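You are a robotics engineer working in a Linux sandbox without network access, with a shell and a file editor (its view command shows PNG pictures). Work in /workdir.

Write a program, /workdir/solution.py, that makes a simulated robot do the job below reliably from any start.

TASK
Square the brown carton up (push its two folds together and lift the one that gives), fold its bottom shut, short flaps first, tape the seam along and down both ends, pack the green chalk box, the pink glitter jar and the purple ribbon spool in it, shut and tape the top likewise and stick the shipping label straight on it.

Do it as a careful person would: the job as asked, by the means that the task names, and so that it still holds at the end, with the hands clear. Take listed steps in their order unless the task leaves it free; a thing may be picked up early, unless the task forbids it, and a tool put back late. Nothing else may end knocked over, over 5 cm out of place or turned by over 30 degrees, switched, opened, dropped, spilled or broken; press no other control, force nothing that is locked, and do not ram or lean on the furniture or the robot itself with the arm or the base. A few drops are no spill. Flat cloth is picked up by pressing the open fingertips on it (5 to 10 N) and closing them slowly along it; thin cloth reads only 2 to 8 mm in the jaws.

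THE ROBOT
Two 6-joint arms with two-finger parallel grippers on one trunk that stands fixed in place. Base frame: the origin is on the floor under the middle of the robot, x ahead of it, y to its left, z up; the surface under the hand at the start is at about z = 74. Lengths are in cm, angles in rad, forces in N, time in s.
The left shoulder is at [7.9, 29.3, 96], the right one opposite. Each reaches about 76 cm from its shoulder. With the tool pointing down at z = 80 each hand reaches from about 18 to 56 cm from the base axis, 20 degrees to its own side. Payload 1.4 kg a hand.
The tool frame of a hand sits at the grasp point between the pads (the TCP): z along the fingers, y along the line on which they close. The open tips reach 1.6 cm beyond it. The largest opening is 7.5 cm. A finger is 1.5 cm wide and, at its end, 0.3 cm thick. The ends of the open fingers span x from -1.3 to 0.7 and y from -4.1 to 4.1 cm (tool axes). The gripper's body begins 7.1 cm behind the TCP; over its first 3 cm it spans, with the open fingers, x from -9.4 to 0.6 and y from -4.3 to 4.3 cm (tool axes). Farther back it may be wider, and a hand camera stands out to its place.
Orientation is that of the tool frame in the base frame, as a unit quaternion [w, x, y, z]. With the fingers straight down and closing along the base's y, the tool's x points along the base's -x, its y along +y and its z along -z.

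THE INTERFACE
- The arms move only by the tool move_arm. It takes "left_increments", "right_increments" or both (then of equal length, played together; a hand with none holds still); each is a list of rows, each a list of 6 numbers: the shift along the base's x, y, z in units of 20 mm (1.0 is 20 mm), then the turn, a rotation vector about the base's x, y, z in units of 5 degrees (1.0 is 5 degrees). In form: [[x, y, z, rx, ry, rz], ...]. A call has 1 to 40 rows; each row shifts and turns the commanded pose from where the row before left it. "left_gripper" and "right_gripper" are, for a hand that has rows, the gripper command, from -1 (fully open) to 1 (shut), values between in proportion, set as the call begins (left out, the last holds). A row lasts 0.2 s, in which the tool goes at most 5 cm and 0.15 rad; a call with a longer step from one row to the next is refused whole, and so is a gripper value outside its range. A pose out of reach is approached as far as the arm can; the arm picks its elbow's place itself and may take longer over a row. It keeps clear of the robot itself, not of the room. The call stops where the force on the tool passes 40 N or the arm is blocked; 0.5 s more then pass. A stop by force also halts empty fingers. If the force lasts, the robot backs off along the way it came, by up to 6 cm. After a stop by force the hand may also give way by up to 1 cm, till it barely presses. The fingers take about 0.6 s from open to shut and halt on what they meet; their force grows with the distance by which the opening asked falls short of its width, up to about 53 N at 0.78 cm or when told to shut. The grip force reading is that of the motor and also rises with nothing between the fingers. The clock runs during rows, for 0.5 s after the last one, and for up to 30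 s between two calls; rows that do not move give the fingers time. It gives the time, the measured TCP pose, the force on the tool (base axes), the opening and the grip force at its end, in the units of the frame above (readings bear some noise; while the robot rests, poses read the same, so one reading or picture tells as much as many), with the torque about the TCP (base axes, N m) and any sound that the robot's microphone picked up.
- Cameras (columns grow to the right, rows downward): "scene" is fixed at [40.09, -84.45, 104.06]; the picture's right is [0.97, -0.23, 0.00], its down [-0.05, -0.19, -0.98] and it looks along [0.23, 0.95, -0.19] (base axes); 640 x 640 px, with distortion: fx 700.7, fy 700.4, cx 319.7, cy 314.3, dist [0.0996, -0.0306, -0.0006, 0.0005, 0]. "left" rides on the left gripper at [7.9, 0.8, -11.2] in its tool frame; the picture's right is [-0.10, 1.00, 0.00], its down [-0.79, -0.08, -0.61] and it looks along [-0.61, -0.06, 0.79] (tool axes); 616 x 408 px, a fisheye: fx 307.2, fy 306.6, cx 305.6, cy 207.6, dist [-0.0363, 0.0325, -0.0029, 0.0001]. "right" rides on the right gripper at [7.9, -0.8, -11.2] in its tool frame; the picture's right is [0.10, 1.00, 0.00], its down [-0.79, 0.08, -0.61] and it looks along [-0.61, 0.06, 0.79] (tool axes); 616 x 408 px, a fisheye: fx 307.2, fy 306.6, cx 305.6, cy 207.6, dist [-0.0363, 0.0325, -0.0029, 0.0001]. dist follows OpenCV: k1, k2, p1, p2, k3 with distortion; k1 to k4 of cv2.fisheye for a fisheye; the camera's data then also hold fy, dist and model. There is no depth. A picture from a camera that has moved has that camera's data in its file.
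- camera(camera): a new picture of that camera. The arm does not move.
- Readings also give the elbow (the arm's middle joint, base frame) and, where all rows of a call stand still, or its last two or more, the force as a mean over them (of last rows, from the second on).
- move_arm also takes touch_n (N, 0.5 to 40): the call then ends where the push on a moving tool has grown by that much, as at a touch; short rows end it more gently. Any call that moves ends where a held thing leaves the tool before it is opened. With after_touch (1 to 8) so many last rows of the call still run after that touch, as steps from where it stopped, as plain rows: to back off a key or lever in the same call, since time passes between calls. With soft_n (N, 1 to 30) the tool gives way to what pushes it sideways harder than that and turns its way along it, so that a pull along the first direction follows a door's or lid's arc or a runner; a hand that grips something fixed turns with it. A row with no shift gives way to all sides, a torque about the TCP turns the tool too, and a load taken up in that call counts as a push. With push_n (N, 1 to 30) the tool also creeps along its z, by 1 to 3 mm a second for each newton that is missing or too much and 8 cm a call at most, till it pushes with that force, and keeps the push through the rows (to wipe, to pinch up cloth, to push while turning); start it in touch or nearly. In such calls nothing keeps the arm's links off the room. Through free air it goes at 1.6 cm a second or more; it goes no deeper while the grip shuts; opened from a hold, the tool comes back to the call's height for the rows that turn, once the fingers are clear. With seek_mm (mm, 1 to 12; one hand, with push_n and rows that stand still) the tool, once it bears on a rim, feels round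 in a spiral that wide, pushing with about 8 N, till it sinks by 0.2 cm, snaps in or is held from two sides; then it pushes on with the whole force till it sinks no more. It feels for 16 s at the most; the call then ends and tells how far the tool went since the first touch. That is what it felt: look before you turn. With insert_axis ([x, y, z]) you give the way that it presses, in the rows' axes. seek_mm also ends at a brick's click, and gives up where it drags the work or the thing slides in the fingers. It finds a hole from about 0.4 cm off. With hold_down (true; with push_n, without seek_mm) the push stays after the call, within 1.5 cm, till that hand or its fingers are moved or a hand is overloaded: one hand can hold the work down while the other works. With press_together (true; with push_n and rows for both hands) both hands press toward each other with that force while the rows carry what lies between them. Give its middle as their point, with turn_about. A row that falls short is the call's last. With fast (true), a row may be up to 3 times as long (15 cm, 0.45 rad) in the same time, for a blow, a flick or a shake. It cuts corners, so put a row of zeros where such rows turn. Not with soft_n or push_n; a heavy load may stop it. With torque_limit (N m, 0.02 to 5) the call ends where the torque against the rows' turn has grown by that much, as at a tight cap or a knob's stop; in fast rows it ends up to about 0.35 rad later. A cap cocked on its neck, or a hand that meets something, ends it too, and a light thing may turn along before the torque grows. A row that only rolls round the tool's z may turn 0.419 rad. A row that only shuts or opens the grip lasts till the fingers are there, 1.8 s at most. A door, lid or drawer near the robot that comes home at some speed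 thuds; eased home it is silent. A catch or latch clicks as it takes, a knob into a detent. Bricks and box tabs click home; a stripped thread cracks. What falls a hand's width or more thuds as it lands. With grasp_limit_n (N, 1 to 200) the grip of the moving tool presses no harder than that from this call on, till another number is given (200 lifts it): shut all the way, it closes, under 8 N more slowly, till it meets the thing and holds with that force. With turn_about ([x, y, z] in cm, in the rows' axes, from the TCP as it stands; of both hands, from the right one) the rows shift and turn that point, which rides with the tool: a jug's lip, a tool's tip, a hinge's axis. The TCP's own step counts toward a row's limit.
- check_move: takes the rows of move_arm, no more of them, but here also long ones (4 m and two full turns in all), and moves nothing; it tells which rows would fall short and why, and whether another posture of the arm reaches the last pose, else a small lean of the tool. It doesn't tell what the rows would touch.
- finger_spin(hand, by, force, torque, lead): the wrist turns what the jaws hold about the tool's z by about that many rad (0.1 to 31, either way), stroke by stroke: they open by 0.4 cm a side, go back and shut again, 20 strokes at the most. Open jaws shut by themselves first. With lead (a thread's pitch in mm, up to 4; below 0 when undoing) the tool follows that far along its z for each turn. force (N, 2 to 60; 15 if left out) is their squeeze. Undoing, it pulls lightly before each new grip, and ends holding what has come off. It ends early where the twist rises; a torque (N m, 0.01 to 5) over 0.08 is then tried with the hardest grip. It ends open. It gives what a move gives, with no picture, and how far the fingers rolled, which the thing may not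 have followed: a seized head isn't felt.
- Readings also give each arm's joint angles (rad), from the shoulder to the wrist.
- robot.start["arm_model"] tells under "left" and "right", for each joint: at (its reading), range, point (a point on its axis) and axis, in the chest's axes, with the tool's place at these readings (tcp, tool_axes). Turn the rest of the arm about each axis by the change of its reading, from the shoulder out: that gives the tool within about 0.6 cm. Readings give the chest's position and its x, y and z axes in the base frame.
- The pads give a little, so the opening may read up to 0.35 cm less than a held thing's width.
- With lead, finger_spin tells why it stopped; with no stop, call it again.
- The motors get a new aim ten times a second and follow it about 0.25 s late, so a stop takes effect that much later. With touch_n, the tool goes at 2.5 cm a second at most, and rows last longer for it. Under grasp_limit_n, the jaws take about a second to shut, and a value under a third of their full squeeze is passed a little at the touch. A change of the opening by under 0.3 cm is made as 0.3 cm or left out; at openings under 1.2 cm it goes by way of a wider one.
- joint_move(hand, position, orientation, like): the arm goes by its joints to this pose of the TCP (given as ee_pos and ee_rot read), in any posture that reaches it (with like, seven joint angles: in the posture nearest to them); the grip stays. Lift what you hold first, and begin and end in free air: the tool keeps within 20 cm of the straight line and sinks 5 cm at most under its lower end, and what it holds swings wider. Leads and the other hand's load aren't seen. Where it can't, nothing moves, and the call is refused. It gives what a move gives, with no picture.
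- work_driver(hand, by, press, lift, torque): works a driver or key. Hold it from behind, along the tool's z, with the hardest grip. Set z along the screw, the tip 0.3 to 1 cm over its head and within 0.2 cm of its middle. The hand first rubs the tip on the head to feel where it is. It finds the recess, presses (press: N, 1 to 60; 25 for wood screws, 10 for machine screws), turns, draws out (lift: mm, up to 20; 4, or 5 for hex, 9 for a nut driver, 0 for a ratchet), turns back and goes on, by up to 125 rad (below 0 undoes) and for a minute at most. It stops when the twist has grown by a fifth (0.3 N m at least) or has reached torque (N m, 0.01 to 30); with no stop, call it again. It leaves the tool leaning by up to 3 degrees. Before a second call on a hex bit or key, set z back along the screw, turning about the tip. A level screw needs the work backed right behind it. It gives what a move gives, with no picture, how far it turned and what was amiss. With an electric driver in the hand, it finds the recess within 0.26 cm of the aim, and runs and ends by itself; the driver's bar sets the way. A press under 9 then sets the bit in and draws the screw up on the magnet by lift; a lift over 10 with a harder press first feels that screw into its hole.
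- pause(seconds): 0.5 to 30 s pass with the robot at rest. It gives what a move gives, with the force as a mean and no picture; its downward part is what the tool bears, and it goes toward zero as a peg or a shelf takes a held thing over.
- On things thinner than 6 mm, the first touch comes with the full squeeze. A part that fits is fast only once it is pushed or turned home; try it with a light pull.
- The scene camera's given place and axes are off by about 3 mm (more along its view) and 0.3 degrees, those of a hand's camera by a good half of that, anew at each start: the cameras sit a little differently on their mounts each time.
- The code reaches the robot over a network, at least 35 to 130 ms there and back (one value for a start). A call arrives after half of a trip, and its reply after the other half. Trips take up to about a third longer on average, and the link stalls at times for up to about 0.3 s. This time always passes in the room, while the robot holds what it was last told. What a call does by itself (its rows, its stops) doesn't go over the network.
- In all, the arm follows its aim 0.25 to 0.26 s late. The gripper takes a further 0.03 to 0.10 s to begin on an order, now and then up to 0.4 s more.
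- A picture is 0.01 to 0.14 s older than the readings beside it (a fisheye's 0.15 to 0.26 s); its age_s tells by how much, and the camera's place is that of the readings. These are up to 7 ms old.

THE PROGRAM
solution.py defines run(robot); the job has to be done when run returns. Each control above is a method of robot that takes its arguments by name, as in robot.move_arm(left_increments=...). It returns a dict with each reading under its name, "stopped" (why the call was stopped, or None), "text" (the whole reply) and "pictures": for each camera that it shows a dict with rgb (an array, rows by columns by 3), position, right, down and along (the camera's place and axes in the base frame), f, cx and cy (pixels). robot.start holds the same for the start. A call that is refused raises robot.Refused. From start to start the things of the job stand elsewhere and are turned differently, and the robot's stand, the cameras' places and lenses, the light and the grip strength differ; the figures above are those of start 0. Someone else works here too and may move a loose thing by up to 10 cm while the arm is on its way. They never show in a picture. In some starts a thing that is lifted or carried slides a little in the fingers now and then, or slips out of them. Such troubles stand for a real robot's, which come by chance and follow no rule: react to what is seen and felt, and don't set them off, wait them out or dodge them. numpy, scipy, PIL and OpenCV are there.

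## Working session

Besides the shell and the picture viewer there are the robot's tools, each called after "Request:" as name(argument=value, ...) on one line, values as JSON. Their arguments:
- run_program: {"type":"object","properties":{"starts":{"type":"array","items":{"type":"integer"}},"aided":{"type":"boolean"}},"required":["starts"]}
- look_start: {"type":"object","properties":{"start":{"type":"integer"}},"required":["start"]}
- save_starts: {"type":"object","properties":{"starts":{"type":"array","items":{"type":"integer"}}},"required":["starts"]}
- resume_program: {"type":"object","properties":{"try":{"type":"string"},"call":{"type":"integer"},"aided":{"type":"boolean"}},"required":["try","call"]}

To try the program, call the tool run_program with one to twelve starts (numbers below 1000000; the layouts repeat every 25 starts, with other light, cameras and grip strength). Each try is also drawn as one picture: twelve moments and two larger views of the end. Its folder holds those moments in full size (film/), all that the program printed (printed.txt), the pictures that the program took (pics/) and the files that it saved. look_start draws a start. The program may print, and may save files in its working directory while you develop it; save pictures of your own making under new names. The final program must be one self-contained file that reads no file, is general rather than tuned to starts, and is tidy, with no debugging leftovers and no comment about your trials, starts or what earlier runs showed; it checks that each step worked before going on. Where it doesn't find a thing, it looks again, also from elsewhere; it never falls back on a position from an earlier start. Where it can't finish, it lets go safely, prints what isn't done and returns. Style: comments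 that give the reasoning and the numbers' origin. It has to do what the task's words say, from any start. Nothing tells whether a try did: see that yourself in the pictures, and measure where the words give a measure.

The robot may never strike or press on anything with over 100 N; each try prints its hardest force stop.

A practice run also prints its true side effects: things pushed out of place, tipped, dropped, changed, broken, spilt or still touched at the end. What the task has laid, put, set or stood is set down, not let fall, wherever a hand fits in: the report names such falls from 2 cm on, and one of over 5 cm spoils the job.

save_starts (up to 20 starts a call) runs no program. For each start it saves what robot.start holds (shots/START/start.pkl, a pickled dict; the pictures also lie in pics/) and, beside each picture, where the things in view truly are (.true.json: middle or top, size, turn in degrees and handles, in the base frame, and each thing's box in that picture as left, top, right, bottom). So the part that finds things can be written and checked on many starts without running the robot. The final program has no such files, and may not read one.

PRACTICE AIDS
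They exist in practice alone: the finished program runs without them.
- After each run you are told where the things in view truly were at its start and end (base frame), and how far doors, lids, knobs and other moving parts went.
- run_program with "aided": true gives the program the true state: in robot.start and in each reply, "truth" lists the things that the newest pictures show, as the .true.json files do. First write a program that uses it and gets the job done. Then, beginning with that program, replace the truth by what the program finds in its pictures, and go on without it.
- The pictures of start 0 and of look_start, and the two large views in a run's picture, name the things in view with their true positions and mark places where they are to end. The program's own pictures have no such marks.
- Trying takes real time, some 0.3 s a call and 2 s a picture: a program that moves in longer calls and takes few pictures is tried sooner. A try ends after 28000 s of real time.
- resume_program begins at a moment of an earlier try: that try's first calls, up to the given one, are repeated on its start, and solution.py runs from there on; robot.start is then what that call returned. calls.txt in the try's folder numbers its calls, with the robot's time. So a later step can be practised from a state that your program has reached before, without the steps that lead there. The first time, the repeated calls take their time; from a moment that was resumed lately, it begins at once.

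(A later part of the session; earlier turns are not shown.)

```bash
cd /workdir; cat src/40_box.py src/70_pack.py src/75_label.py src/dev.py
```

```text
# ---------------------------------------------------------------- moving the carton

def pinch(pitch, splay, flip):
    """Tool pose, about the lying carton's middle, that pinches the upper long flap halfway along,
    the fingers pitch degrees off the flap's plane and splay degrees off the crease."""
    lean = vec(0, -cosd(pitch), -sind(pitch))
    return Pose(vec(0, CREASE, 7.15) - 3.5 * lean, axes(X * cosd(splay) + lean * sind(splay), y=flip * np.cross(lean, X)))


def standing_way(rig, lying, place):
    """How a hand takes the lying carton by a bottom flap and stands it on its top flaps at place:
    the side and the tool's poses, or None. No wrist can turn all of the quarter turn, so the flap
    bends a little at the start, and at the end the carton tips over its edge by itself."""
    stood = place @ Pose(R=rot(X, 90)) + OPEN_HALF * Z
    corners = np.array([(0, y, z) for y in (-OPEN_HALF, OPEN_HALF) for z in (-HALF[1], HALF[1])])

    def tilted(angle):
        return stood.turned(rot(place.R[:, 0], angle - 90), place(HALF[1] * Y))

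    def fits(side, pose):
        return rig.margin(side, pose) > 0.06 and from_trunk(arm_balls(side, inverse(side, pose)[0], hand_balls(6))[:-8]) > 1.0

    options = []
    for side, *grasp in (("left", 130, 1), ("left", 135, 1), ("left", 120, 1), ("right", 55, -1), ("right", 85, -1), ("right", 105, -1)):
        low = next((p for p in range(20, 50, 3) if all(fits(side, lying @ pinch(p, *grasp) + (back * lying.R[:, 1] - 1.8 * Z)) for back in (0, 7))), 0)
        high = next((p for p in range(90, 60, -2) if fits(side, tilted(p) @ pinch(0, *grasp) + 4 * Z)
                     and fits(side, stood @ pinch(p - 90, *grasp) + 4 * Z)), 0)
        if low and high:
            options.append((2 * high - low, low, high, side, grasp))
    for _, low, high, side, grasp in sorted(options, reverse=True):
        first, level, lift = lying @ pinch(low, *grasp), (0.6 - 3.5 * sind(low)) * Z, []
        for t in np.linspace(0, 1, 21)[1:]:
            pose = lying.toward(tilted(high), t)
            pose += (TABLE + 4.0 * min(1, 2 * t) - pose(corners)[:, 2].min()) * Z
            lift.append(pose @ pinch(low * max(0, 1 - 1.5 * t) ** 1.5, *grasp))
        if all(rig.margin(side, pose) > 0.02 for pose in lift):
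            note("  stand", low, high, side, grasp)  # DEV
            return side, [first + (7 * lying.R[:, 1] + level), first + level, first + Z, *lift,
                          tilted(high) @ pinch(0, *grasp), stood @ pinch(high - 90, *grasp)]
    return None


def stand_up(rig, carton, place):
    way = standing_way(rig, carton.middle(), place)
    if not way:
        raise Trouble("no hand can stand the carton up")
    side, (before, around, shut, *lift, on_edge, stood) = way
    park(rig, OTHER[side])
    travel(rig, side, before, gap=6.0)
    confirm(rig, carton)
    rig.go(side, around, speed=1.2)
    rig.go(side, shut, speed=0.6, gap=0, rest=1)
    st(rig, 'shut', side)  # DEV
    rig.play({side: lift})
    carton.place, carton.lying = place, False
    rig.go(side, on_edge, stood, speed=0.7)
    rig.grip(side, 4)
    rig.shift(side, -2 * stood.R[:, 2], speed=1)
    rise(rig, side, 5, speed=1.2)


def flap_grips(height):
    """Pinches, in the standing carton's frame, of the near long flap whose crease is at that height."""
    return [Pose((x, 7.15, height + FLAP - 2.3), aslant(bearing, lean)) for lean in (0, 10, -10, 20, -20) for x in (0, -4, 4) for bearing in (0, 180)]


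def carry_carton(rig, carton, goal):
    """Pinches the near long flap of the open carton and takes the carton toward goal, as far as the
    wrist can turn, with its far edge just trailing on the table."""
    park(rig, "left")
    for part in (1, 0.6, 0.35):
        way = [carton.place.toward(goal, t) for t in np.linspace(0, part, 16)]
        score, grip = max(((min(0.8, ease(rig, "right", [pose @ grip for pose in way[::5]], 5, ["carton"])), grip)
                           for grip in flap_grips(carton.lid().p[2] - TABLE)), key=lambda option: option[0])
        if score > 0.3:
            break
    travel(rig, "right", eased(rig, "right", way[0] @ grip + 6 * Z), gap=5.0)
    confirm(rig, carton)
    rig.go("right", way[0] @ grip, speed=1.2)
    rig.grip("right", 0)
    carton.place = way[-1]
    rig.play({"right": [pose @ grip + 0.8 * Z for pose in way] + [way[-1] @ grip]})
    rig.grip("right", 4.0)
    rise(rig, "right", 6)


def pivot_grip(side, out=0.0):
    """Tool pose, about a point of an end wall, that touches it with one corner of one fingertip."""
    splay, pitch, roll, tip = {"left": (40, 90, 225, (-1.3, 2.3, 1.6)), "right": (72, 30, 30, (0.7, -2.3, 1.6))}[side]
    inward = -SIDES[side] * X
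    fingers = inward * cosd(splay) - (Y * cosd(pitch) + Z * sind(pitch)) * sind(splay)
    return tip_at(-(HALF[0] + out) * inward, axes(fingers, x=inward) @ rot(Z, roll), vec(*tip))


def turning_way(carton, goal):
    """Where the line between the two pivots is as the carton is taken, lifted and set down at goal.
    The pivots lie 4 cm to the robot's side of its middle, so that its weight turns it."""
    hold, foot = (vec(4.0, 0.3), -HALF[[2, 1]]) if carton.lying else (vec(4.5, -0.5), -vec(HALF[1], OPEN_HALF))
    first = carton.middle() @ Pose((0, *hold))
    high = TABLE + np.hypot(*(hold - foot)) + 1.2
    last = goal @ Pose((0, -hold[1], hold[0] - foot[0] - 0.3))
    return first, first + (high - first.p[2]) * Z, last + (high - last.p[2]) * Z, last


def quarter_turn(rig, carton, goal):
    """Lifts the carton between two fingertips set on its end walls: it swings a quarter turn,
    top away from the robot, and is set down so. Two fingers a side would bind and slip."""
    first, high, over, last = turning_way(carton, goal)

    def carry(pose, speed, squeeze=8.0, rest=0):
        ends = {side: pose @ pivot_grip(side, -0.3) for side in SIDES}
        count = int(np.linalg.norm(ends["left"].p - rig.aim("left").p) / speed) + 3
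        rig.play({side: [rig.aim(side).toward(ends[side], (k + 1) / count) for k in range(count)] for side in SIDES},
                 pushes={side: -g * squeeze * pose.R[:, 0] for side, g in SIDES.items()}, rest=rest)
        showbox(rig, 'z %.1f' % pose.p[2])  # DEV

    for side in SIDES:
        travel(rig, side, first @ pivot_grip(side, 3), gap=4.0)
    confirm(rig, carton)
    carry(first, 0.5, 0)
    carry(first, 0.5)
    carry(high, 0.4, rest=4)
    if not carton.lying:
        carton.flaps, carton.sealed = np.zeros(4), True
    carton.place, carton.lying = goal, not carton.lying
    carry(over, 0.8)
    carry(last, 0.4)
    carry(last, 0.5, 0)
    rig.play({side: rig.line(side, last @ pivot_grip(side, 3), speed=0.7) for side in SIDES})


# ---------------------------------------------------------------- the things to pack
# Frame of each: origin under its middle, x along its length.

PACKING_LEANS, MOVING_LEANS = (-20, -10), (-20, -30, -10, 5, 20, 35, 48)


def packed(x, y, z, bearing, sideways, endways):
    return Pose((x, y, z), exp(np.radians([sideways, endways, 0])) @ rot(Z, bearing) @ DOWN)


# Where the tool lets each go, in the carton's frame. The hand with its camera is longer than the
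# carton, so it leans away from the camera, which then clears the flaps.
PACKED = {"chalk box": packed(-6, 0, 5.0, 0, 0, 22), "glitter jar": packed(3.3, -1.5, 6.2, 178, -14, -15),
          "ribbon spool": packed(6.5, 0, 5.5, 180, 0, -24)}


def item_grip(name, bearing, lean):
    """Tool pose, in a thing's frame, whose fingertips reach 1.5 cm down its sides. The chalk box
    is taken near one end, so that the rest of it lies under the palm."""
    along = 2.0 * cosd(bearing) * (name == "chalk box")
    return Pose((along, 0, ITEMS[name][2] - 1.5), aslant(bearing, lean)) @ Pose((0.3, 0, -1.6 + abs(lean) / 90))


def grip_ease(rig, side, name, tool):
    if rig.margin(side, tool) < 0.02:
        return -1.0
    return min(1.5, ease(rig, side, [tool, eased(rig, side, tool + 6 * Z)], ignore=(name, "table", "other arm")))


def handiest(rig, side, name, pose, leans):
    """The ease of the best grip on a thing at pose, and that grip; of equals, the earlier lean."""
    best = (-9, None)
    for lean in leans:
        grips = [item_grip(name, bearing, lean) for bearing in range(0, 360, 180 if name == "chalk box" else 15)]
        option = max(((grip_ease(rig, side, name, pose @ grip), grip) for grip in grips), key=lambda option: option[0])
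        if option[0] > best[0] + 0.1:
            best = option
        if best[0] > 1.0:
            break
    return best


def holding(rig, side, name):
    return -0.7 < rig.gap(side) - ITEMS[name][1] < 0.4


def take_item(rig, side, name, leans):
    def choose(pose):
        score, grip = handiest(rig, side, name, pose, leans)
        if score < 0:
            raise Trouble(f"the {name} is out of reach")
        return grip

    park(rig, OTHER[side])
    item, grip = close_in(rig, side, name, choose, 7.5)
    rig.go(side, item @ grip + 2.5 * Z)
    rig.settle(side)
    rig.go(side, item @ grip, speed=0.6)
    rig.grip(side, 0, grasp_limit_n=20)  # thirty times their weight, and short of denting them
    st(rig, name, side); showitem(rig, name, side)  # DEV
    if not holding(rig, side, name):
        raise Trouble(f"missed the {name}")
    del rig.room[name]
    arm = rig.arms[side]
    arm.holds = name, grip
    arm.held = placed(grip.inv(), np.array([(x * (ITEMS[name][0] - 4.6), 0, 1.5, 3.0) for x in (-0.5, 0.5)]))
    rise(rig, side, 6)
    return grip


def let_go(rig, side, height):
    arm = rig.arms[side]
    name = arm.holds[0]
    if not holding(rig, side, name):
        raise Trouble(f"lost the {name}")
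    rig.grip(side, ITEMS[name][1] + 0.9, grasp_limit_n=200)
    arm.holds, arm.held = None, np.zeros((0, 4))
    rise(rig, side, height, speed=1.2)


def set_down(rig, side, place):
    name, grip = rig.arms[side].holds
    travel(rig, side, eased(rig, side, place @ grip + 5 * Z))
    rig.go(side, place @ grip + 2 * Z)
    rig.settle(side)
    rig.go(side, place @ grip + -0.2 * Z, speed=0.5)
    let_go(rig, side, 6)
    put(rig, name, place)


def packing_way(rig, name, place):
    return [eased(rig, "left", place @ PACKED[name] + h * Z) for h in (18, 14, 11, 8, 5, 2, 0)]


def pack_item(rig, name, carton):
    take_item(rig, "left", name, PACKING_LEANS)
    way = packing_way(rig, name, carton.place)
    travel(rig, "left", way[0])
    confirm(rig, carton)
    rig.go("left", way[1])
    rig.settle("left")
    rig.go("left", *way[2:], speed=0.8)
    st(rig, 'in', 'left'); showbox(rig); showitem(rig, name)  # DEV
    let_go(rig, "left", 16)
    showitem(rig, name)  # DEV
    del rig.things[name]


# ---------------------------------------------------------------- the label

def label_tool(x, y, z, way):
    """The left hand with the label's near end flat between its pads, pointing along x (way = 1) or against it."""
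    return tip_at(vec(x, y, z), axes(vec(way * cosd(15), 0, -sind(15)), y=Z))


def thumb(x, z):
    return tip_at(vec(x, LABEL_Y, z), aslant(150, 30), EDGE)


LABEL_Y = 3.5  # beside the seam, as on the leaflet
LABEL_GRIP = label_tool(-3.2, 0, 7.5, 1)  # on the end that stands out over the feeder's peeling edge


def take_label(rig):
    park(rig, "right")
    tool = find(rig, "feeder", "left") @ LABEL_GRIP
    travel(rig, "left", tool + -5 * tool.R[:, 2], gap=2.5)
    rig.settle("left")
    rig.go("left", tool, speed=0.8, rest=2)
    rig.grip("left", 0)
    st(rig, 'label', 'left'); showlabel(rig, rig.things["feeder"])  # DEV
    rig.go("left", *[tool + rig.things["feeder"].R @ by for by in (vec(-4, 0, 1.5), vec(-9, 0, 5.5))], speed=0.5)
    arm = rig.arms["left"]
    arm.holds, arm.held = ("label", None), np.array([(0, -1, 4, 3.5), (0, -2.5, 7, 3.5)])


def stick_label(rig, carton):
    """Lays the label's hanging end on the carton, pins it with the right hand, lets go of the other
    end and dabs it down: wiping would drag the carton along."""
    top = carton.top()

    def dab(x, stay=False):
        travel(rig, "right", top @ thumb(x, 3), gap=3.0)
        rig.go("right", top @ thumb(x, 0), speed=0.6)
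        rig.play({"right": [top @ thumb(x, 0)] * 3}, pushes={"right": -6 * Z}, rest=2)
        if not stay:
            lift()

    def lift():
        rig.play({"right": [rig.aim("right")] * 2}, pushes={"right": NO_PUSH})
        rig.shift("right", 3 * Z, speed=0.7)

    y = LABEL_Y - 0.3
    travel(rig, "left", top @ label_tool(2.8, y, 7, -1))
    rig.settle("left")
    dump_views('label.pkl', list(islice(outlooks(rig, "right", top(vec(-1, y, 4)), (26, 33), (20, 40), ["carton"]), 1)) + [rig.look('scene'), rig.look('left')], top=top, tool=rig.where('left'), truth=rig.robot.ever); showlabel(rig, top)  # DEV
    confirm(rig, carton)
    rig.go("left", top @ label_tool(2.8, y, 3.5, -1), top @ label_tool(3.1, y, 1.2, -1), speed=0.45, rest=2)
    showlabel(rig, top)  # DEV
    rig.arms["left"].holds, rig.arms["left"].held = None, np.zeros((0, 4))
    dab(-3.5, stay=True)
    rig.grip("left", 1.5)
    rig.go("left", top @ label_tool(8, y, 2, -1), speed=0.5)
    rig.go("left", top @ label_tool(11, y, 8, -1))
    lift()
    park(rig, "left")
    for x in (0, 3.5):
        dab(x)
    showlabel(rig, top)  # DEV


# ======================= development hooks (not in the final program)
import pickle, base64, time, traceback
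np.set_printoptions(precision=1, suppress=True, linewidth=200)
_log = open('log.txt', 'w')
def note(*a): print(*[round(float(x), 2) if isinstance(x, (float, np.floating)) else x for x in a], file=_log, flush=True)
f1 = lambda v: ' '.join('%.1f' % x for x in v)
f0 = lambda v: '(' + ' '.join('%d' % round(x) for x in v) + ')'
class Counted:
    def __init__(s, robot, n=0): s.r = robot; s.n = n; s.start = robot.start; s.Refused = robot.Refused; s.truth = {}; s.ever = {}; s.see(robot.start)
    def see(s, r):
        if r.get('truth'):
            s.truth = {t['name'].replace('brown carton ', ''): t for t in r['truth']}; s.ever.update(s.truth)
    def __getattr__(s, k):
        f = getattr(s.r, k)
        def g(**kw):
            r = f(**kw); s.n += 1; s.see(r); return r
        return g
_send = Rig.send
def _send2(self, told, gaps=None, **o):
    try: _send(self, told, gaps, **o)
    except Halted as e: note('  STOP', self.robot.n, str(e)[:140]); raise
    finally:
        snd = [str(v) for k, v in self.reply.items() if 'sound' in k or 'hear' in k]
        if snd and set(snd[0].split(', ')) != {'rip'}: note('  SOUND', self.robot.n, snd)
Rig.send = _send2
_play = Rig.play
def _play2(self, paths, *a, **o):
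    for s, P in paths.items():
        q, m = min((self.arms[s].joints(p) for p in P), key=lambda x: x[1])
        if m < 0.01: note('  !! margin', self.robot.n, s, m, q)
    return _play(self, paths, *a, **o)
Rig.play = _play2
def st(rig, tag='', *sides):
    for s in sides or SIDES:
        w = rig.where(s)
        note(f'#{rig.robot.n} {tag} {s[0]} tip', f1(w(TIP)), 'lag', f1(rig.lag(s)), f0(np.degrees(log(w.R @ rig.aim(s).R.T))), 'F', f0(rig.reply[s + '_wrist_force']), 'g', rig.gap(s))
def flapstr(T):
    g = lambda n: '%d' % round(T[n]['now']) if n in T else '-'
    wall = next((T[n]['now'] if n != 'back wall' else 180 - T[n]['now'] for n in ('left wall', 'right wall', 'back wall') if n in T), None)
    return f'wall {wall} B ' + ','.join(g(f'{n} bottom flap') for n in ('left', 'right', 'front', 'back')) + ' T ' + ','.join(g(f'{n} top flap') for n in ('left', 'right', 'front', 'back'))
def angles_(rig): note('     ', flapstr(rig.robot.truth))
def checkpoint(name, job):
    rig = job.rig; robot, reply = rig.robot, rig.reply; rig.robot = None; rig.reply = {k: v for k, v in reply.items() if k != 'pictures'}
    pickle.dump((robot.n, _plain((job, OFFSET.copy(), robot.ever))), open(f'ckpt_{name}.pkl', 'wb')); rig.robot, rig.reply = robot, reply
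    note('CKPT', name, robot.n, reply['clock'])
def _plain(o):
    if type(o).__module__ not in ('builtins', 'numpy') and hasattr(o, '__dict__'): return ('__obj__', type(o).__name__, _plain(o.__dict__))
    if isinstance(o, dict): return {k: _plain(v) for k, v in o.items()}
    if isinstance(o, (list, tuple)): return type(o)(_plain(v) for v in o)
    return o
def _rich(o):
    if isinstance(o, tuple) and len(o) == 3 and isinstance(o[0], str) and o[0] == '__obj__':
        x = object.__new__(globals()[o[1]]); x.__dict__.update(_rich(o[2])); return x
    if isinstance(o, dict): return {k: _rich(v) for k, v in o.items()}
    if isinstance(o, (list, tuple)): return type(o)(_rich(v) for v in o)
    return o
def restore(robot):
    n, o = pickle.loads(base64.b64decode(CKPT)); job, OFFSET[:], ever = _rich(o)
    job.rig.robot = Counted(robot, n); job.rig.robot.ever = {**ever, **job.rig.robot.ever}
    return job
def true_flat(T):
    if 'back wall' not in T: return None
    t = T['back wall']; u = unit(vec(*t['centre'][:2], 0) - vec(*t['pivot'][:2], 0))
    return flat(*(vec(*t['pivot']) + 17 * u)[:2], heading(u))
def showflat(rig, tag=''):
    t = true_flat(rig.robot.ever)
    if t: note(f'  #{rig.robot.n} flat', numbers_of(rig.things['flat carton']), 'err', numbers_of((t + OFFSET).inv() @ rig.things['flat carton']), tag)
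def dump_views(path, views, **more):
    pickle.dump(([{**{k: _plain(x) for k, x in v.__dict__.items() if k not in ('arm','tints','light','chroma')}, 'side': v.arm and v.arm.side} for v in views], _plain(more)), open(path, 'wb'))
def load_views(path, arms=None):
    L, more = pickle.load(open(path, 'rb')); out = []
    for d in L:
        v = object.__new__(View); v.__dict__.update(_rich(d)); v.arm = v.side and (arms[v.side] if arms else Arm(v.side)); v.tints = {}; g = v.grey; v.balance(g); out.append(v)
    return out, _rich(more)
PIV={'front bottom flap':(0,-7.15,-5.1),'back bottom flap':(0,7.15,-5.1),'front top flap':(0,-7.15,5.1),'back top flap':(0,7.15,5.1),
     'right bottom flap':(-10.17,0,-4.7),'left bottom flap':(10.17,0,-4.7),'right top flap':(-10.17,0,4.7),'left top flap':(10.17,0,4.7)}
OFFSET=vec(0,0,0)
def true_box(rig):
    T=rig.robot.truth; k=[n for n in PIV if n in T]; A=[PIV[n] for n in k]; B=[T[n]['pivot'] for n in k]
    for n,p in (('brown carton',(0,-7.15,0)),('back wall',(0,7.15,0)),('right wall',(-10.17,0,0)),('left wall',(10.17,0,0))):
        if n in T: A.append(p); B.append(T[n]['centre'])
    A,B=np.array(A,float),np.array(B,float)
    if len(A)<3 or np.linalg.svd(A-A.mean(0))[1][1]<1: return Pose()
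    wall = next((T[n]['now'] if n != 'back wall' else 180 - T[n]['now'] for n in ('left wall', 'right wall', 'back wall') if n in T), 90)
    A=np.column_stack([A[:,0]+A[:,1]*cosd(wall)*-1,A[:,1]*sind(wall),A[:,2]])
    R=Rotation.align_vectors(B-B.mean(0),A-A.mean(0))[0].as_matrix()
    return Pose(B.mean(0)-R@A.mean(0)+OFFSET,R)
def showbox(rig,tag=''):
    if not rig.robot.truth: return
    b=true_box(rig); note(f'  #{rig.robot.n} {tag} box',f1(b.p),'yaw %.0f'%heading(b.R[:,0]),'z',f0(b.R[:,2]*10),flapstr(rig.robot.truth))
def compare(rig,carton,quality,views):
    b=true_box(rig); m=carton.middle()
    note(f'  #{rig.robot.n} SEE',f1(numbers_of(carton.place)),'LS'[not carton.lying],'sh %.0f'%carton.shear,f0(carton.flaps),'q %.2f'%quality,
         *(('| err',f1(m.inv()(b.p)),'%.0f'%wrap(heading(b.R[:,0])-heading(m.R[:,0]),180),flapstr(rig.robot.truth)) if rig.robot.truth else ()))
    dump_views(f'see_{rig.robot.n}.pkl',views,carton=carton,truth=rig.robot.truth)
NAMES={'chalk box':'green chalk box','glitter jar':'pink glitter jar','ribbon spool':'purple ribbon spool'}
def showitem(rig,name,side='left'):
    t=rig.robot.truth.get(NAMES[name])
    if t: note('   ',name,'in box',f1(true_box(rig).inv()(vec(*t['centre'])+OFFSET)+5.2*Z),'tilt',t.get('tilt'),'in hand',f1(rig.where(side).inv()(vec(*t['centre'])+OFFSET)))
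def showgun(rig,grip):
    t=rig.robot.truth.get('blue tape gun')
    if t: g=rig.where('right')@grip.inv(); note('    gun centre off',f1(g.inv()(vec(*t['centre'])+OFFSET)-(-14.15,5.05,2.9)),'yaw',t['yaw'],'tilt',t['tilt'])
def showlabel(rig,L):
    t=rig.robot.truth.get('shipping label')
    if t: note(f'  #{rig.robot.n}','label',f1(L.inv()(vec(*t['centre'])+OFFSET)),'yaw',wrap(t['yaw']+90-heading(L.R[:,0]),180),t['tilt'],t['foot_top_z'])
def steps(job, first, last):
    for k in range(first, last):
        note('=====', k, STEPS[k][0]); STEPS[k][1](job)
        if k == 0 and true_flat(job.rig.robot.ever):
            OFFSET[:] = job.rig.things['flat carton'].p - true_flat(job.rig.robot.ever).p; note('offset', OFFSET)
        checkpoint(str(k + 1), job)
def run(robot):
    try: experiment(robot)
    except Exception as e: note('TROUBLE', str(e)[:150], [f'{f.name}:{f.line[:50]}' for f in traceback.extract_tb(e.__traceback__)[3:] if f.name not in ('play','_play2','_send2','send','go')])
```

```bash
cd /workdir; cat src/28_look.py src/35_carton.py src/80_plan.py; cat tools/last.sh; cat tools/dry.py tools/dryrun.py
```

```text
# ---------------------------------------------------------------- looking for things

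PARK = {side: Pose((27, 52 * g, 99), rot(Y, -20) @ DOWN) for side, g in SIDES.items()}
GAZE = unit((-0.34, 0, 0.94))  # a line of sight (tool axes) that passes clear over the fingers


def vantages(rig, side, target, distances, tilts, through=()):
    """Joint angles, line of sight and tool pose of the ways in which a hand's camera can look at
    target from those distances and angles to the vertical, unhindered but by the blocks in through."""
    blocks = [block for name, block in rig.room.items() if name not in through]
    clear, found = clearances(rig, side), []
    for distance, tilt, bearing in product(distances, tilts, range(0, 360, 30)):
        ray = rot(Z, bearing) @ vec(sind(tilt), 0, -cosd(tilt))
        sight = np.array([(*target - back * ray, 1.0) for back in np.arange(3, distance, 1.5)])
        if all(to_block(sight, *block) > 0 for block in blocks):
            for roll in range(0, 360, 30):
                pose = tip_at(target - distance * ray, rot(ray, roll) @ axes(ray, x=X) @ axes(GAZE, x=X).T, CAMERA)
                q, margin = inverse(side, pose)
                if margin > 0.17 and clear(q).min() > 2:
                    found.append((q, ray, pose))
    return found


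def look_from(rig, side, pose):
    travel(rig, side, pose, rest=2)
    return rig.look(side)


def outlooks(rig, side, target, distances=(24, 32, 42), tilts=(10, 30, 50), through=()):
    """Pictures of target, one after the other, each from the handiest place not yet tried."""
    options = vantages(rig, side, target, distances, tilts, through)
    while options:
        _, ray, pose = min(options, key=lambda option: np.abs(option[0] - rig.arms[side].read).sum())
        options = [option for option in options if option[1] @ ray < cosd(25)]
        yield look_from(rig, side, pose)


def block_at(name, pose):
    return pose @ BLOCKS[name][0], BLOCKS[name][1]


def put(rig, name, pose):
    rig.things[name], rig.room[name] = pose, block_at(name, pose)


def recognise(rig, views, name, area=EVERYWHERE):
    """Notes a thing's place if the views show it. A true fit agrees in 60 to 80 % of the pixels
    or of the rim (print and glare take the rest), a chance one in under 35 %."""
    pose, quality = search(views, name, area, [block for other, block in rig.room.items() if other != name])
    note("  sees", name, pose and numbers_of(pose), quality, len(views))  # DEV
    if quality > 0.4:
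        if name in ("flat carton", "chalk box") and name in rig.things and pose.R[:, 0] @ rig.things[name].R[:, 0] < 0:
            pose = pose @ Pose(R=rot(Z, 180))  # their outlines look the same from both ends
        put(rig, name, pose)
    return quality > 0.4


def find(rig, name, side):
    """Looks for a thing round its last place, then all over the table."""
    if name in rig.things:
        middle, views = rig.things[name](CLUES[name][1] if name in CLUES else 2 * Z), []
        for view in islice(outlooks(rig, side, middle, through=[name]), 4):
            views.append(view)
            if len(views) > 1 and recognise(rig, views, name, (middle[:2] - 16, middle[:2] + 16)):
                return rig.things[name]
    views = []
    for side, g in SIDES.items():
        park(rig, OTHER[side])
        for x, y in product((40, 60), (5, 30, 55)):
            views += islice(outlooks(rig, side, vec(x, g * y - 15, TABLE + 3), through=["unseen"]), 1)
    if not recognise(rig, views, name):
        raise Trouble(f"the {name} is not to be found")
    return rig.things[name]


def park(rig, side):
    if not alike(rig.aim(side), PARK[side], 3, 10):
        travel(rig, side, PARK[side])


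def close_in(rig, side, name, choose, gap, hover=6.0):
    """Takes the open hand over a thing and looks once more, as someone may have moved it
    meanwhile. choose(thing's pose) gives the grip in its frame. Returns its pose and the grip."""
    for _ in range(4):
        before = rig.things[name]
        grip = choose(before)
        travel(rig, side, eased(rig, side, before @ grip + hover * Z), gap=gap, rest=2)
        view = rig.look(side)
        if name in SHAPES:
            now, quality = refine([view], name, [before])
        else:
            now, quality = search([view], name, (before.p[:2] - 5, before.p[:2] + 5))
        note("  hover", name, now and numbers_of(before.inv() @ now), quality)  # DEV
        if quality > 0.35 and alike(now, before, 1.5, 8):
            put(rig, name, now)
            return now, grip
        if alike(find(rig, name, side), before, 0.7, 4):
            travel(rig, side, eased(rig, side, before @ grip + hover * Z), gap=gap)
            return rig.things[name], grip
    raise Trouble(f"the {name} does not stay in its place")


# ---------------------------------------------------------------- the squared carton
# Its place is a frame on the table under its middle: x along the seams and toward the left
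# arm, y toward the robot. Its working end faces up, or, while it lies, the robot.

HALF = vec(10.35, 7.33, 5.28)  # half of the shut carton's outer size
FLAP = 7.0
CREASE = 5.1  # from the middle to the long flaps' creases; the short ones' are 0.4 nearer
OPEN_HALF = CREASE + FLAP


class Carton:
    def __init__(self, place):
        self.place, self.lying, self.shear = place, True, 0.0
        self.flaps = np.zeros(4)  # at the working end: left, right, near, far; 0 is open, 90 shut
        self.sealed = False  # whether the other end is taped

    def middle(self):
        return self.place + Z * (HALF[1] * cosd(self.shear) if self.lying else HALF[2] if self.sealed else OPEN_HALF)

    def lid(self):
        """The frame level with the creases of the upper long flaps."""
        return self.middle() + CREASE * Z

    def top(self):
        """The frame on the upper face of the shut flaps."""
        return self.middle() + HALF[2] * Z

    def parts(self):
        body = self.middle() @ Pose(R=rot(X, -90 * self.lying))
        along, across, sheets = 10.3 * X, 7.3 * vec(sind(self.shear), cosd(self.shear), 0), []
        for out, side, crease, angle in zip((along, -along, across, -across), (across, across, along, along),
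                                            (4.7, 4.7, CREASE, CREASE), self.flaps):
            sheets.append([out + g * side + z * Z for g in (1, -1) for z in (CREASE, -CREASE)])
            for end, angle in ((1, angle), (-1, 90 * self.sealed)):
                flap = FLAP * (end * Z * cosd(angle) - unit(out) * sind(angle))
                sheets.append([out + g * (side - 0.65 * unit(side)) + end * crease * Z + t * flap for g in (1, -1) for t in (0, 1)])
        return [(body(sheet), "card") for sheet in sheets]

    def block(self):
        corners = self.place.inv()(np.vstack([sheet for sheet, _ in self.parts()]))
        return self.place @ Pose((corners.max(0) + corners.min(0)) / 2), np.ptp(corners, axis=0) / 2

    def fit(self, views):
        """Corrects place, shear and flaps to the carton's outline in the views. Returns how well it fits."""
        def model(x, y, yaw, shear):
            self.place, self.shear = flat(x, y, yaw), shear
            return self.parts()

        def with_flap(k, angle):
            self.flaps[k] = angle
            # A flap that is seen against card only keeps the angle it is meant to have.
            return sum(patch.evidence(self.parts()) for patch in patches) - 3 * abs(angle - meant[k])

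        patches, meant = patches_of(views, self.middle().p, 25), self.flaps.copy()
        numbers, _ = fit(patches, model, [(*numbers_of(self.place), self.shear)], vec(3, 3, 10, 8))
        model(*numbers)
        for k in range(4):
            self.flaps[k] = max(range(-20, 101, 5), key=lambda angle: with_flap(k, angle))
        numbers, quality = fit(patches, model, [numbers], vec(0.7, 0.7, 3, 3))
        model(*numbers)
        return quality


def see_carton(rig, carton, sides=SIDES):
    """Measures the carton from the fixed camera and from each hand; returns the pictures."""
    rig.room["carton"] = carton.block()
    hands = [outlooks(rig, side, carton.middle().p, (37, 45), (35, 55), ["carton"]) for side in sides]
    views, meant = [], dict(vars(carton))
    for _ in range(3):
        views = [view for hand in hands for view in islice(hand, 1)] + [rig.look("scene")] + views[:len(sides)]
        vars(carton).update(meant, flaps=meant["flaps"].copy())
        quality = carton.fit(views)
        compare(rig, carton, quality, views)  # DEV
        if quality > 0.72:
            rig.room["carton"] = carton.block()
            return views
    raise Trouble("the carton does not look as it should")


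def confirm(rig, carton):
    """With the hands about to touch it: makes sure that nobody has moved the carton meanwhile."""
    seen, patches = copy(carton), patches_of([rig.look("scene")], carton.middle().p, 25)

    def model(x, y, yaw):
        seen.place = flat(x, y, yaw)
        return seen.parts()

    if patches:
        numbers, quality = fit(patches, model, [numbers_of(carton.place)], vec(3, 3, 10))
        note("  confirm", numbers - numbers_of(carton.place), quality, agreement(patches, carton.parts()))  # DEV
        if quality > agreement(patches, carton.parts()) + 0.12:
            raise Trouble("the carton has been moved")


# ---------------------------------------------------------------- where to work
# Each stage needs both arms in certain poses round the carton. Its place is chosen so that these
# are in easy reach and clear of the feeder and the leaflet; loose things in the way are moved.

def dots(block):
    """A block as points, for measuring its distance from other blocks."""
    pose, half = block
    points = np.array(list(product(*[np.linspace(-h, h, int(h / 2) + 2) for h in half])))
    return np.column_stack([pose(points), np.zeros(len(points))])


def on_table(rig, points):
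    """How far the outermost of the points is inside the table's edges."""
    return (TABLE_HALF - np.abs(rig.things["table"].inv()(points)[:, :2])).min()


def judge(rig, tools, solids):
    """For tools (side, pose, the hand's balls) and solid blocks: how well they fit in, as for ease
    but less a little for each loose thing in the way, and the balls that they take up."""
    margin = 10 * min(rig.margin(side, pose) for side, pose, _ in tools)
    if margin < 0:
        return margin - 9, None
    arms = np.vstack([arm_balls(side, inverse(side, pose)[0], hand)[:-4] for side, pose, hand in tools])
    swept = np.vstack([arms, *map(dots, solids)])
    room = min(from_trunk(arms), *(to_block(swept, *rig.room[name]) for name in ("feeder", "leaflet")))
    crowd = sum(to_block(swept, *rig.room[name]) < 1.5 for name in ("gun", *ITEMS) if name in rig.room)
    return min(margin, room / 2, 1.2) - 0.08 * crowd, swept


def choose(what, options):
    """options: (score, balls, place). The best place and its balls."""
    score, swept, place = max(options, key=lambda option: option[0], default=(0, None, None))
    if swept is None:
        raise Trouble(f"there is no room to {what}")
    note("  place to", what, numbers_of(place), score)  # DEV
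    return place, swept


def work_needs(place):
    hand, tools, carton = hand_balls(4), [], Carton(place)
    with_gun = np.vstack([hand, placed(WORK_GRIP.inv(), GUN_BALLS)])
    for carton.lying, carton.sealed in ((False, False), (True, True)):
        tools += [(side, pose @ pivot_grip(side, out), hand) for side in SIDES for pose in turning_way(carton, place)[::3] for out in (0, 3)]
    for carton.lying, carton.sealed in ((False, False), (False, True)):
        lid = carton.lid()
        tools += [(side, lid @ short_flap_tool(side, angle)[0], hand) for side in SIDES for angle in (0, 150)]
        tools += [("left", lid @ pose, hand) for pose in (*[long_flap_tool(g, a) for g in (1, -1) for a in (0, 76)], BRACE, holding_tool(0))]
        tools += [("right", lid @ gun_tool(*at), with_gun) for at in ((-15, TAIL, -10), (-AT_WALL, 1, -10), (AT_WALL, TAIL, 55), (15, 3, 27))]
    tools += [("left", lid @ label_tool(x, LABEL_Y, 1, -1), hand) for x in (3, 8)] + [("right", lid @ thumb(3.5, 0), hand)]
    return tools, [(place + 9 * Z, vec(HALF[0], 12, 9))]


def choose_work(rig):
    """The seam points at the left arm, at about 130 degrees: only then do gun and left hand pass each other."""
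    options = []
    for x, y, yaw in product(np.arange(43, 54, 1.5), np.arange(-20, -7, 1.5), (127, 131, 135)):
        place = flat(x, y, yaw)
        score, swept = judge(rig, *work_needs(place))
        overhang = max(0, 0.5 - on_table(rig, place(cuboid(-HALF, HALF))))
        options.append((score - 0.3 * overhang - 0.02 * np.hypot(x - 47, y + 13) - 0.01 * abs(yaw - 131), swept, place))
    return choose("fold and tape", options)


def choose_packing(rig, work):
    options, hand = [], hand_balls(6)
    for x, y, yaw in product(range(36, 52, 2), range(-12, 5, 2), range(30, 80, 10)):
        place = flat(x, y, yaw)
        tools = [("left", place @ pose + h * Z, hand) for pose in PACKED.values() for h in (0, 11)]
        way = [work.toward(place, t) for t in (0, 0.33, 0.67, 1)]
        if min(rig.margin(*tool[:2]) for tool in tools) > 0:
            tools += [("right", max((pose @ grip for grip in flap_grips(HALF[2] + CREASE)[::5]), key=lambda tool: rig.margin("right", tool)), hand)
                      for pose in way[1::2]]
            score, swept = judge(rig, tools, [(pose + 8.7 * Z, vec(*HALF[:2], 8.7)) for pose in way])
            overhang = max(0, 2.5 - on_table(rig, place(cuboid(-HALF, HALF) / 2)))
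            options.append((score - 0.3 * overhang - 0.01 * np.hypot(x - 42, y + 4) - 0.003 * abs(yaw - 50), swept, place))
    return choose("pack", options)


def squaring_needs(place):
    tools = [("left", place @ fold_tool("left", FOLD + out, up), hand_balls(0)) for out, up in ((0, 0), (4, 1), (8, 10))]
    tools += [("right", place @ rising_fold(angle), hand_balls(3)) for angle in (-1, 45, 90, 125)]
    return tools, [block_at("flat carton", place), (place @ Pose((12, 0, 11)), vec(14, 12.1, 3.5))]


def choose_squaring(rig, work):
    """The raised fold must be on the robot's right; the less the carton has to be slid, the better."""
    now, options = rig.things["flat carton"], []
    for place in [now] + [flat(*n) for n in product(range(42, 56, 3), range(-31, -6, 3), (numbers_of(now)[2], *range(70, 126, 11)))]:
        tools, solids = squaring_needs(place)
        if on_table(rig, place(np.array([X, -X]) * (FOLD + 1))) > 2 and place.R[1, 0] > 0.8:
            score, swept = judge(rig, tools, solids + [block_at("flat carton", pose) for pose in sliding_way(now, place)[1:-1]])
            shift, turn = np.linalg.norm(place.p - now.p), np.linalg.norm(log(place.R @ now.R.T))
            options.append((score - 0.01 * shift - 0.1 * turn - 0.1 * (shift > 1) - 0.1 * (turn > 0.01), swept, place))
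    # Of these the best from which the carton can be stood up.
    fit_for = []
    for score, swept, place in sorted(options, key=lambda option: -option[0]):
        if swept is None or score < max([option[0] for option in fit_for], default=-9):
            break
        way = standing_way(rig, place @ Pose((6.8, 0, HALF[1])), work)
        if way:
            stand_score, more = judge(rig, [(way[0], pose, hand_balls(6)) for pose in way[1][::4]], [])
            fit_for.append((score + min(0, stand_score - 0.5), swept if more is None else np.vstack([swept, more]), place))
    return choose("square the carton", fit_for)


def gun_places(rig, swept, grips):
    """Options, as for choose, to lay the gun clear of swept where it can be taken in those grips."""
    for x, y, yaw in product(range(38, 62, 3), range(-70, -42, 3), range(0, 100, 12)):
        place = flat(x, y, yaw) @ Pose(-BLOCKS["gun"][0].p * (1, 1, 0))
        score, more = judge(rig, [("right", place @ grip + h * Z, hand_balls(6)) for grip in grips for h in (0, 5)], [block_at("gun", place)])
        if more is not None:
            support = on_table(rig, place(np.array([(0, 0, 0), (-10.5, 11.7, 0), (-21, 3.4, 0)]))) - 1
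            score = min(score, to_block(swept, *block_at("gun", place)) / 2, support)
            yield score - 0.005 * np.linalg.norm(place.p - rig.things["gun"].p), more, place


def clear_item(rig, name, swept, needed):
    """Moves a thing till its place has the best grade to be had, which must be the needed one at least:
    1 if the left hand reaches it, 2 if it is also clear of swept, 3 if it can be packed from there."""
    def grade(pose, least=0):
        clear = to_block(swept, *block_at(name, pose)) > 1.5
        if clear and handiest(rig, "left", name, pose, PACKING_LEANS)[0] > 0.6:
            return 3
        return 1 + clear if least <= 1 + clear and handiest(rig, "left", name, pose, MOVING_LEANS)[0] > 0.3 else 0

    def places(side, grip, least):
        # The table's near left corner is filled first: there may be little room.
        corner = rig.things["table"]((6 - TABLE_HALF[0], TABLE_HALF[1] - 6, 0))
        others = [block for other, block in rig.room.items() if other != name]
        for x, y in sorted(product(range(24, 62, 2), range(-24, 46, 2)), key=lambda at: np.hypot(at[0] - max(corner[0], 32), at[1] - min(corner[1], 32))):
            spot = vec(x, y, TABLE + 1.5, ITEMS[name][1] / 2)[None]
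            if on_table(rig, spot[:, :3]) > 4 and (least < 2 or to_balls(swept, spot) > 2) and min(to_block(spot, *block) for block in others) > 3:
                for pose in (flat(x, y, yaw) for yaw in range(0, 360, 20)):
                    if (grip_ease(rig, side, name, pose @ grip) > 0.6 and grade(pose, least) >= least
                            and min(to_block(dots(block_at(name, pose)), *block) for block in others) > 2):
                        yield pose

    def better(side, grip):
        return next((place for least in range(3, grade(rig.things[name]), -1) for place in places(side, grip, least)), None)

    for _ in range(4):
        side = "left" if grade(rig.things[name]) else "right"
        if not better(side, handiest(rig, side, name, rig.things[name], MOVING_LEANS)[1]):
            break
        grip = take_item(rig, side, name, MOVING_LEANS)
        place = better(side, grip) or rig.things[name]
        note("  moves", name, side, numbers_of(rig.things[name]), numbers_of(place), grade(place))  # DEV
        set_down(rig, side, place)
    if grade(rig.things[name]) < needed:
        raise Trouble(f"found no place for the {name}")
#!/bin/bash
# prints the log of the newest run(s)
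for d in $(ls -d /workdir/runs/* | sort | tail -${1:-1}); do echo $d; cat $d/log.txt; done
exec(open('/workdir/tools/dev.py').read())
class Fake:
    n=0; truth={}; ever={}
    def pause(s,**k): return {}
def _dry_send(self,told,gaps=None,**o):
    for s in told:
        a=self.arms[s]; a.read=a.joints(a.aim)[0]
        if gaps and gaps.get(s) is not None: self.reply[s+'_finger_gap']=max(gaps[s],GRIPGAP.get(s,0))
    self.robot.n+=1; ROWS[0]+=len(told[s])
GRIPGAP={}; ROWS=[0]
Rig.send=_dry_send
def _dry_play(self,paths,gaps=None,*a,**o):
    out=''
    for s,P in paths.items():
        m=min(self.arms[s].joints(p)[1] for p in P); d=clearances(self,s,(gaps or {}).get(s))
        D=np.min([d(inverse(s,p)[0]) for p in P[::2]+P[-1:]],0); names=['ahead','arm']+list({**FIXED,**self.room})
        bad=[f'{n}={v:.1f}' for n,v in zip(names,D) if v<DRY_MIN[0] and n not in DRY_IGNORE]
        if m<DRY_MIN[1] or bad: out+=f' {s[0]} m={m:.2f} '+' '.join(bad)
    if out:
        import inspect; f=[x for x in inspect.stack()[1:7] if x.function not in('go','shift','grip','travel','_dry_play','rise')][0]
        print(f'  dry#{self.robot.n} {f.function}:{f.lineno}',out)
    return _play(self,paths,gaps,*a,**o)
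DRY_MIN=[0.5,0.03]; DRY_IGNORE={'table'}
Rig.play=_dry_play
def _folder(run): return sorted(glob.glob(f'/workdir/runs/{run}*'),key=len)[0]
def dry_job(ck):
    run,name=ck.split(':'); n,o=pickle.load(open(_folder(run)+f'/ckpt_{name}.pkl','rb')); job,OFFSET[:],ever=_rich(o)
    job.rig.robot=Fake(); job.rig.robot.ever=ever; return job
def old_rig(ck):
    run,name=ck.split(':'); n,o=pickle.load(open(_folder(run)+f'/ckpt_{name}.pkl','rb')); rig,S=_rich(o)
    rig.robot=Fake(); rig.things={}; rig.scene_error=Pose()
    for a in rig.arms.values(): a.holds=None
    return rig
def st(*a,**k): pass
note0=note
def note(*a):
    if not (a and (isinstance(a[0],dict) or str(a[0]).startswith("#"))): note0(*a)
true_box=lambda rig: Pose()
showbox=checkpoint=dump_views=showgun=showitem=showlabel=showflat=angles_=compare=st
def surveyed(k,run='066'):
    rig=old_rig(f'{run}_start{k}:raw'); V,M=load_views(f'/workdir/runs/{run}_start{k}/survey.pkl',rig.arms); f=f'/tmp/cal2_{run}_{k}.pkl'
    if os.path.exists(f):
        errs,poses,c,rig.scene_error=_rich(pickle.load(open(f,'rb')))
        for a,e in zip(rig.arms.values(),errs): a.error=e
        for v,p in zip(V,poses): v.pose=p
        put(rig,'flat carton',c)
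    else:
        assert calibrated(rig,M['carton'],V); pickle.dump(_plain(([a.error for a in rig.arms.values()],[v.pose for v in V],rig.things['flat carton'],rig.scene_error)),open(f,'wb'))
    return rig,V,M['truth']
TRUE={**NAMES,'gun':'blue tape gun','feeder':'shipping label'}
def true_pose(T,n):
    if n=='flat carton': return true_flat(T)
    t=T.get(TRUE.get(n))
    if t is None: return None
    p=flat(*t['centre'][:2],t['yaw']+90*(n=='feeder'))
    return p@Pose((14.15,-5.05,0)) if n=='gun' else p
def topdown(rig,swept=None,marks=(),S=5,zmax=90):
    im=np.full((80*S,150*S,3),255,np.uint8); px=lambda p:(int((60-p[1])*S),int((90-p[0])*S))
    if swept is not None:
        for b in sorted(swept,key=lambda b:-(b[2]-b[3])):
            h=b[2]-b[3]-TABLE
            if h<zmax-TABLE: c=int(np.clip(120+h*9,120,245)); cv2.circle(im,px(b),max(1,int(b[3]*S)),(255,c,c),-1)
    for n,(p,h) in {**rig.room,'table':(rig.things['table'],vec(*TABLE_HALF,0))}.items():
        cv2.polylines(im,[cv2.convexHull(np.array([px(q) for q in p(cuboid(-h,h))],np.int32))],True,(0,0,0),1); cv2.putText(im,n[:5],px(p.p),0,0.4,(0,0,160))
    for p,c in marks: cv2.circle(im,px(p),2,c,-1)
    for g in (1,-1): cv2.circle(im,px((6,30*g)),7*S,(0,0,0))
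    for x in range(20,90,10): cv2.putText(im,str(x),px((x,60)),0,0.35,(0,120,0))
    for y in range(-80,60,10): cv2.putText(im,str(y),px((11,y)),0,0.35,(0,120,0))
    return im
exec(open('/workdir/tools/dry.py').read())
import time,traceback
def close_in(rig, side, name, choose, gap, hover=6.0):
    before=rig.things[name]; grip=choose(before)
    travel(rig, side, eased(rig, side, before @ grip + hover * Z), gap=gap, rest=2)
    GRIPGAP[side]=ITEMS[name][1] if name in ITEMS else 2.2 if name=='gun' else 0
    return before,grip
def find(rig,name,side): return rig.things[name]
def measure_flat(rig): return rig.things['flat carton']
def confirm_flat(*a): pass
confirm=confirm_flat
def see_carton(rig,carton,sides=SIDES):
    rig.room['carton']=carton.block()
    for s in sides:
        V=vantages(rig,s,carton.middle().p,(37,45),(35,55),['carton'])
        if not V: print('   no vantage',s); continue
        travel(rig,s,min(V,key=lambda o:np.abs(o[0]-rig.arms[s].read).sum())[2])
    return []
Rig.look=lambda self,name: None
_lag=Rig.lag
DRY_IGNORE|={'gun','flat carton','carton',*ITEMS}
last=int(os.environ.get('LAST',3))
for k in sys.argv[1:]:
    t=time.time(); print('==',k); ROWS[0]=0; GRIPGAP.clear()
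    if ':' in k: job=dry_job(k); rig=job.rig; first=int(k.split(':')[1])
    else: rig=_rich(pickle.load(open(f'/tmp/stock_{k}.pkl','rb'))); rig.robot=Fake(); job=Job(rig); job.gun_home=rig.things['gun']; first=1
    try:
        for i in range(first,last):
            if last>3: print('--',STEPS[i][0],ROWS[0])
            STEPS[i][1](job)
    except Trouble as e: print('TROUBLE',e,[f.name for f in traceback.extract_tb(e.__traceback__)])
    print('time %.0f'%(time.time()-t),'rows',ROWS[0])
```

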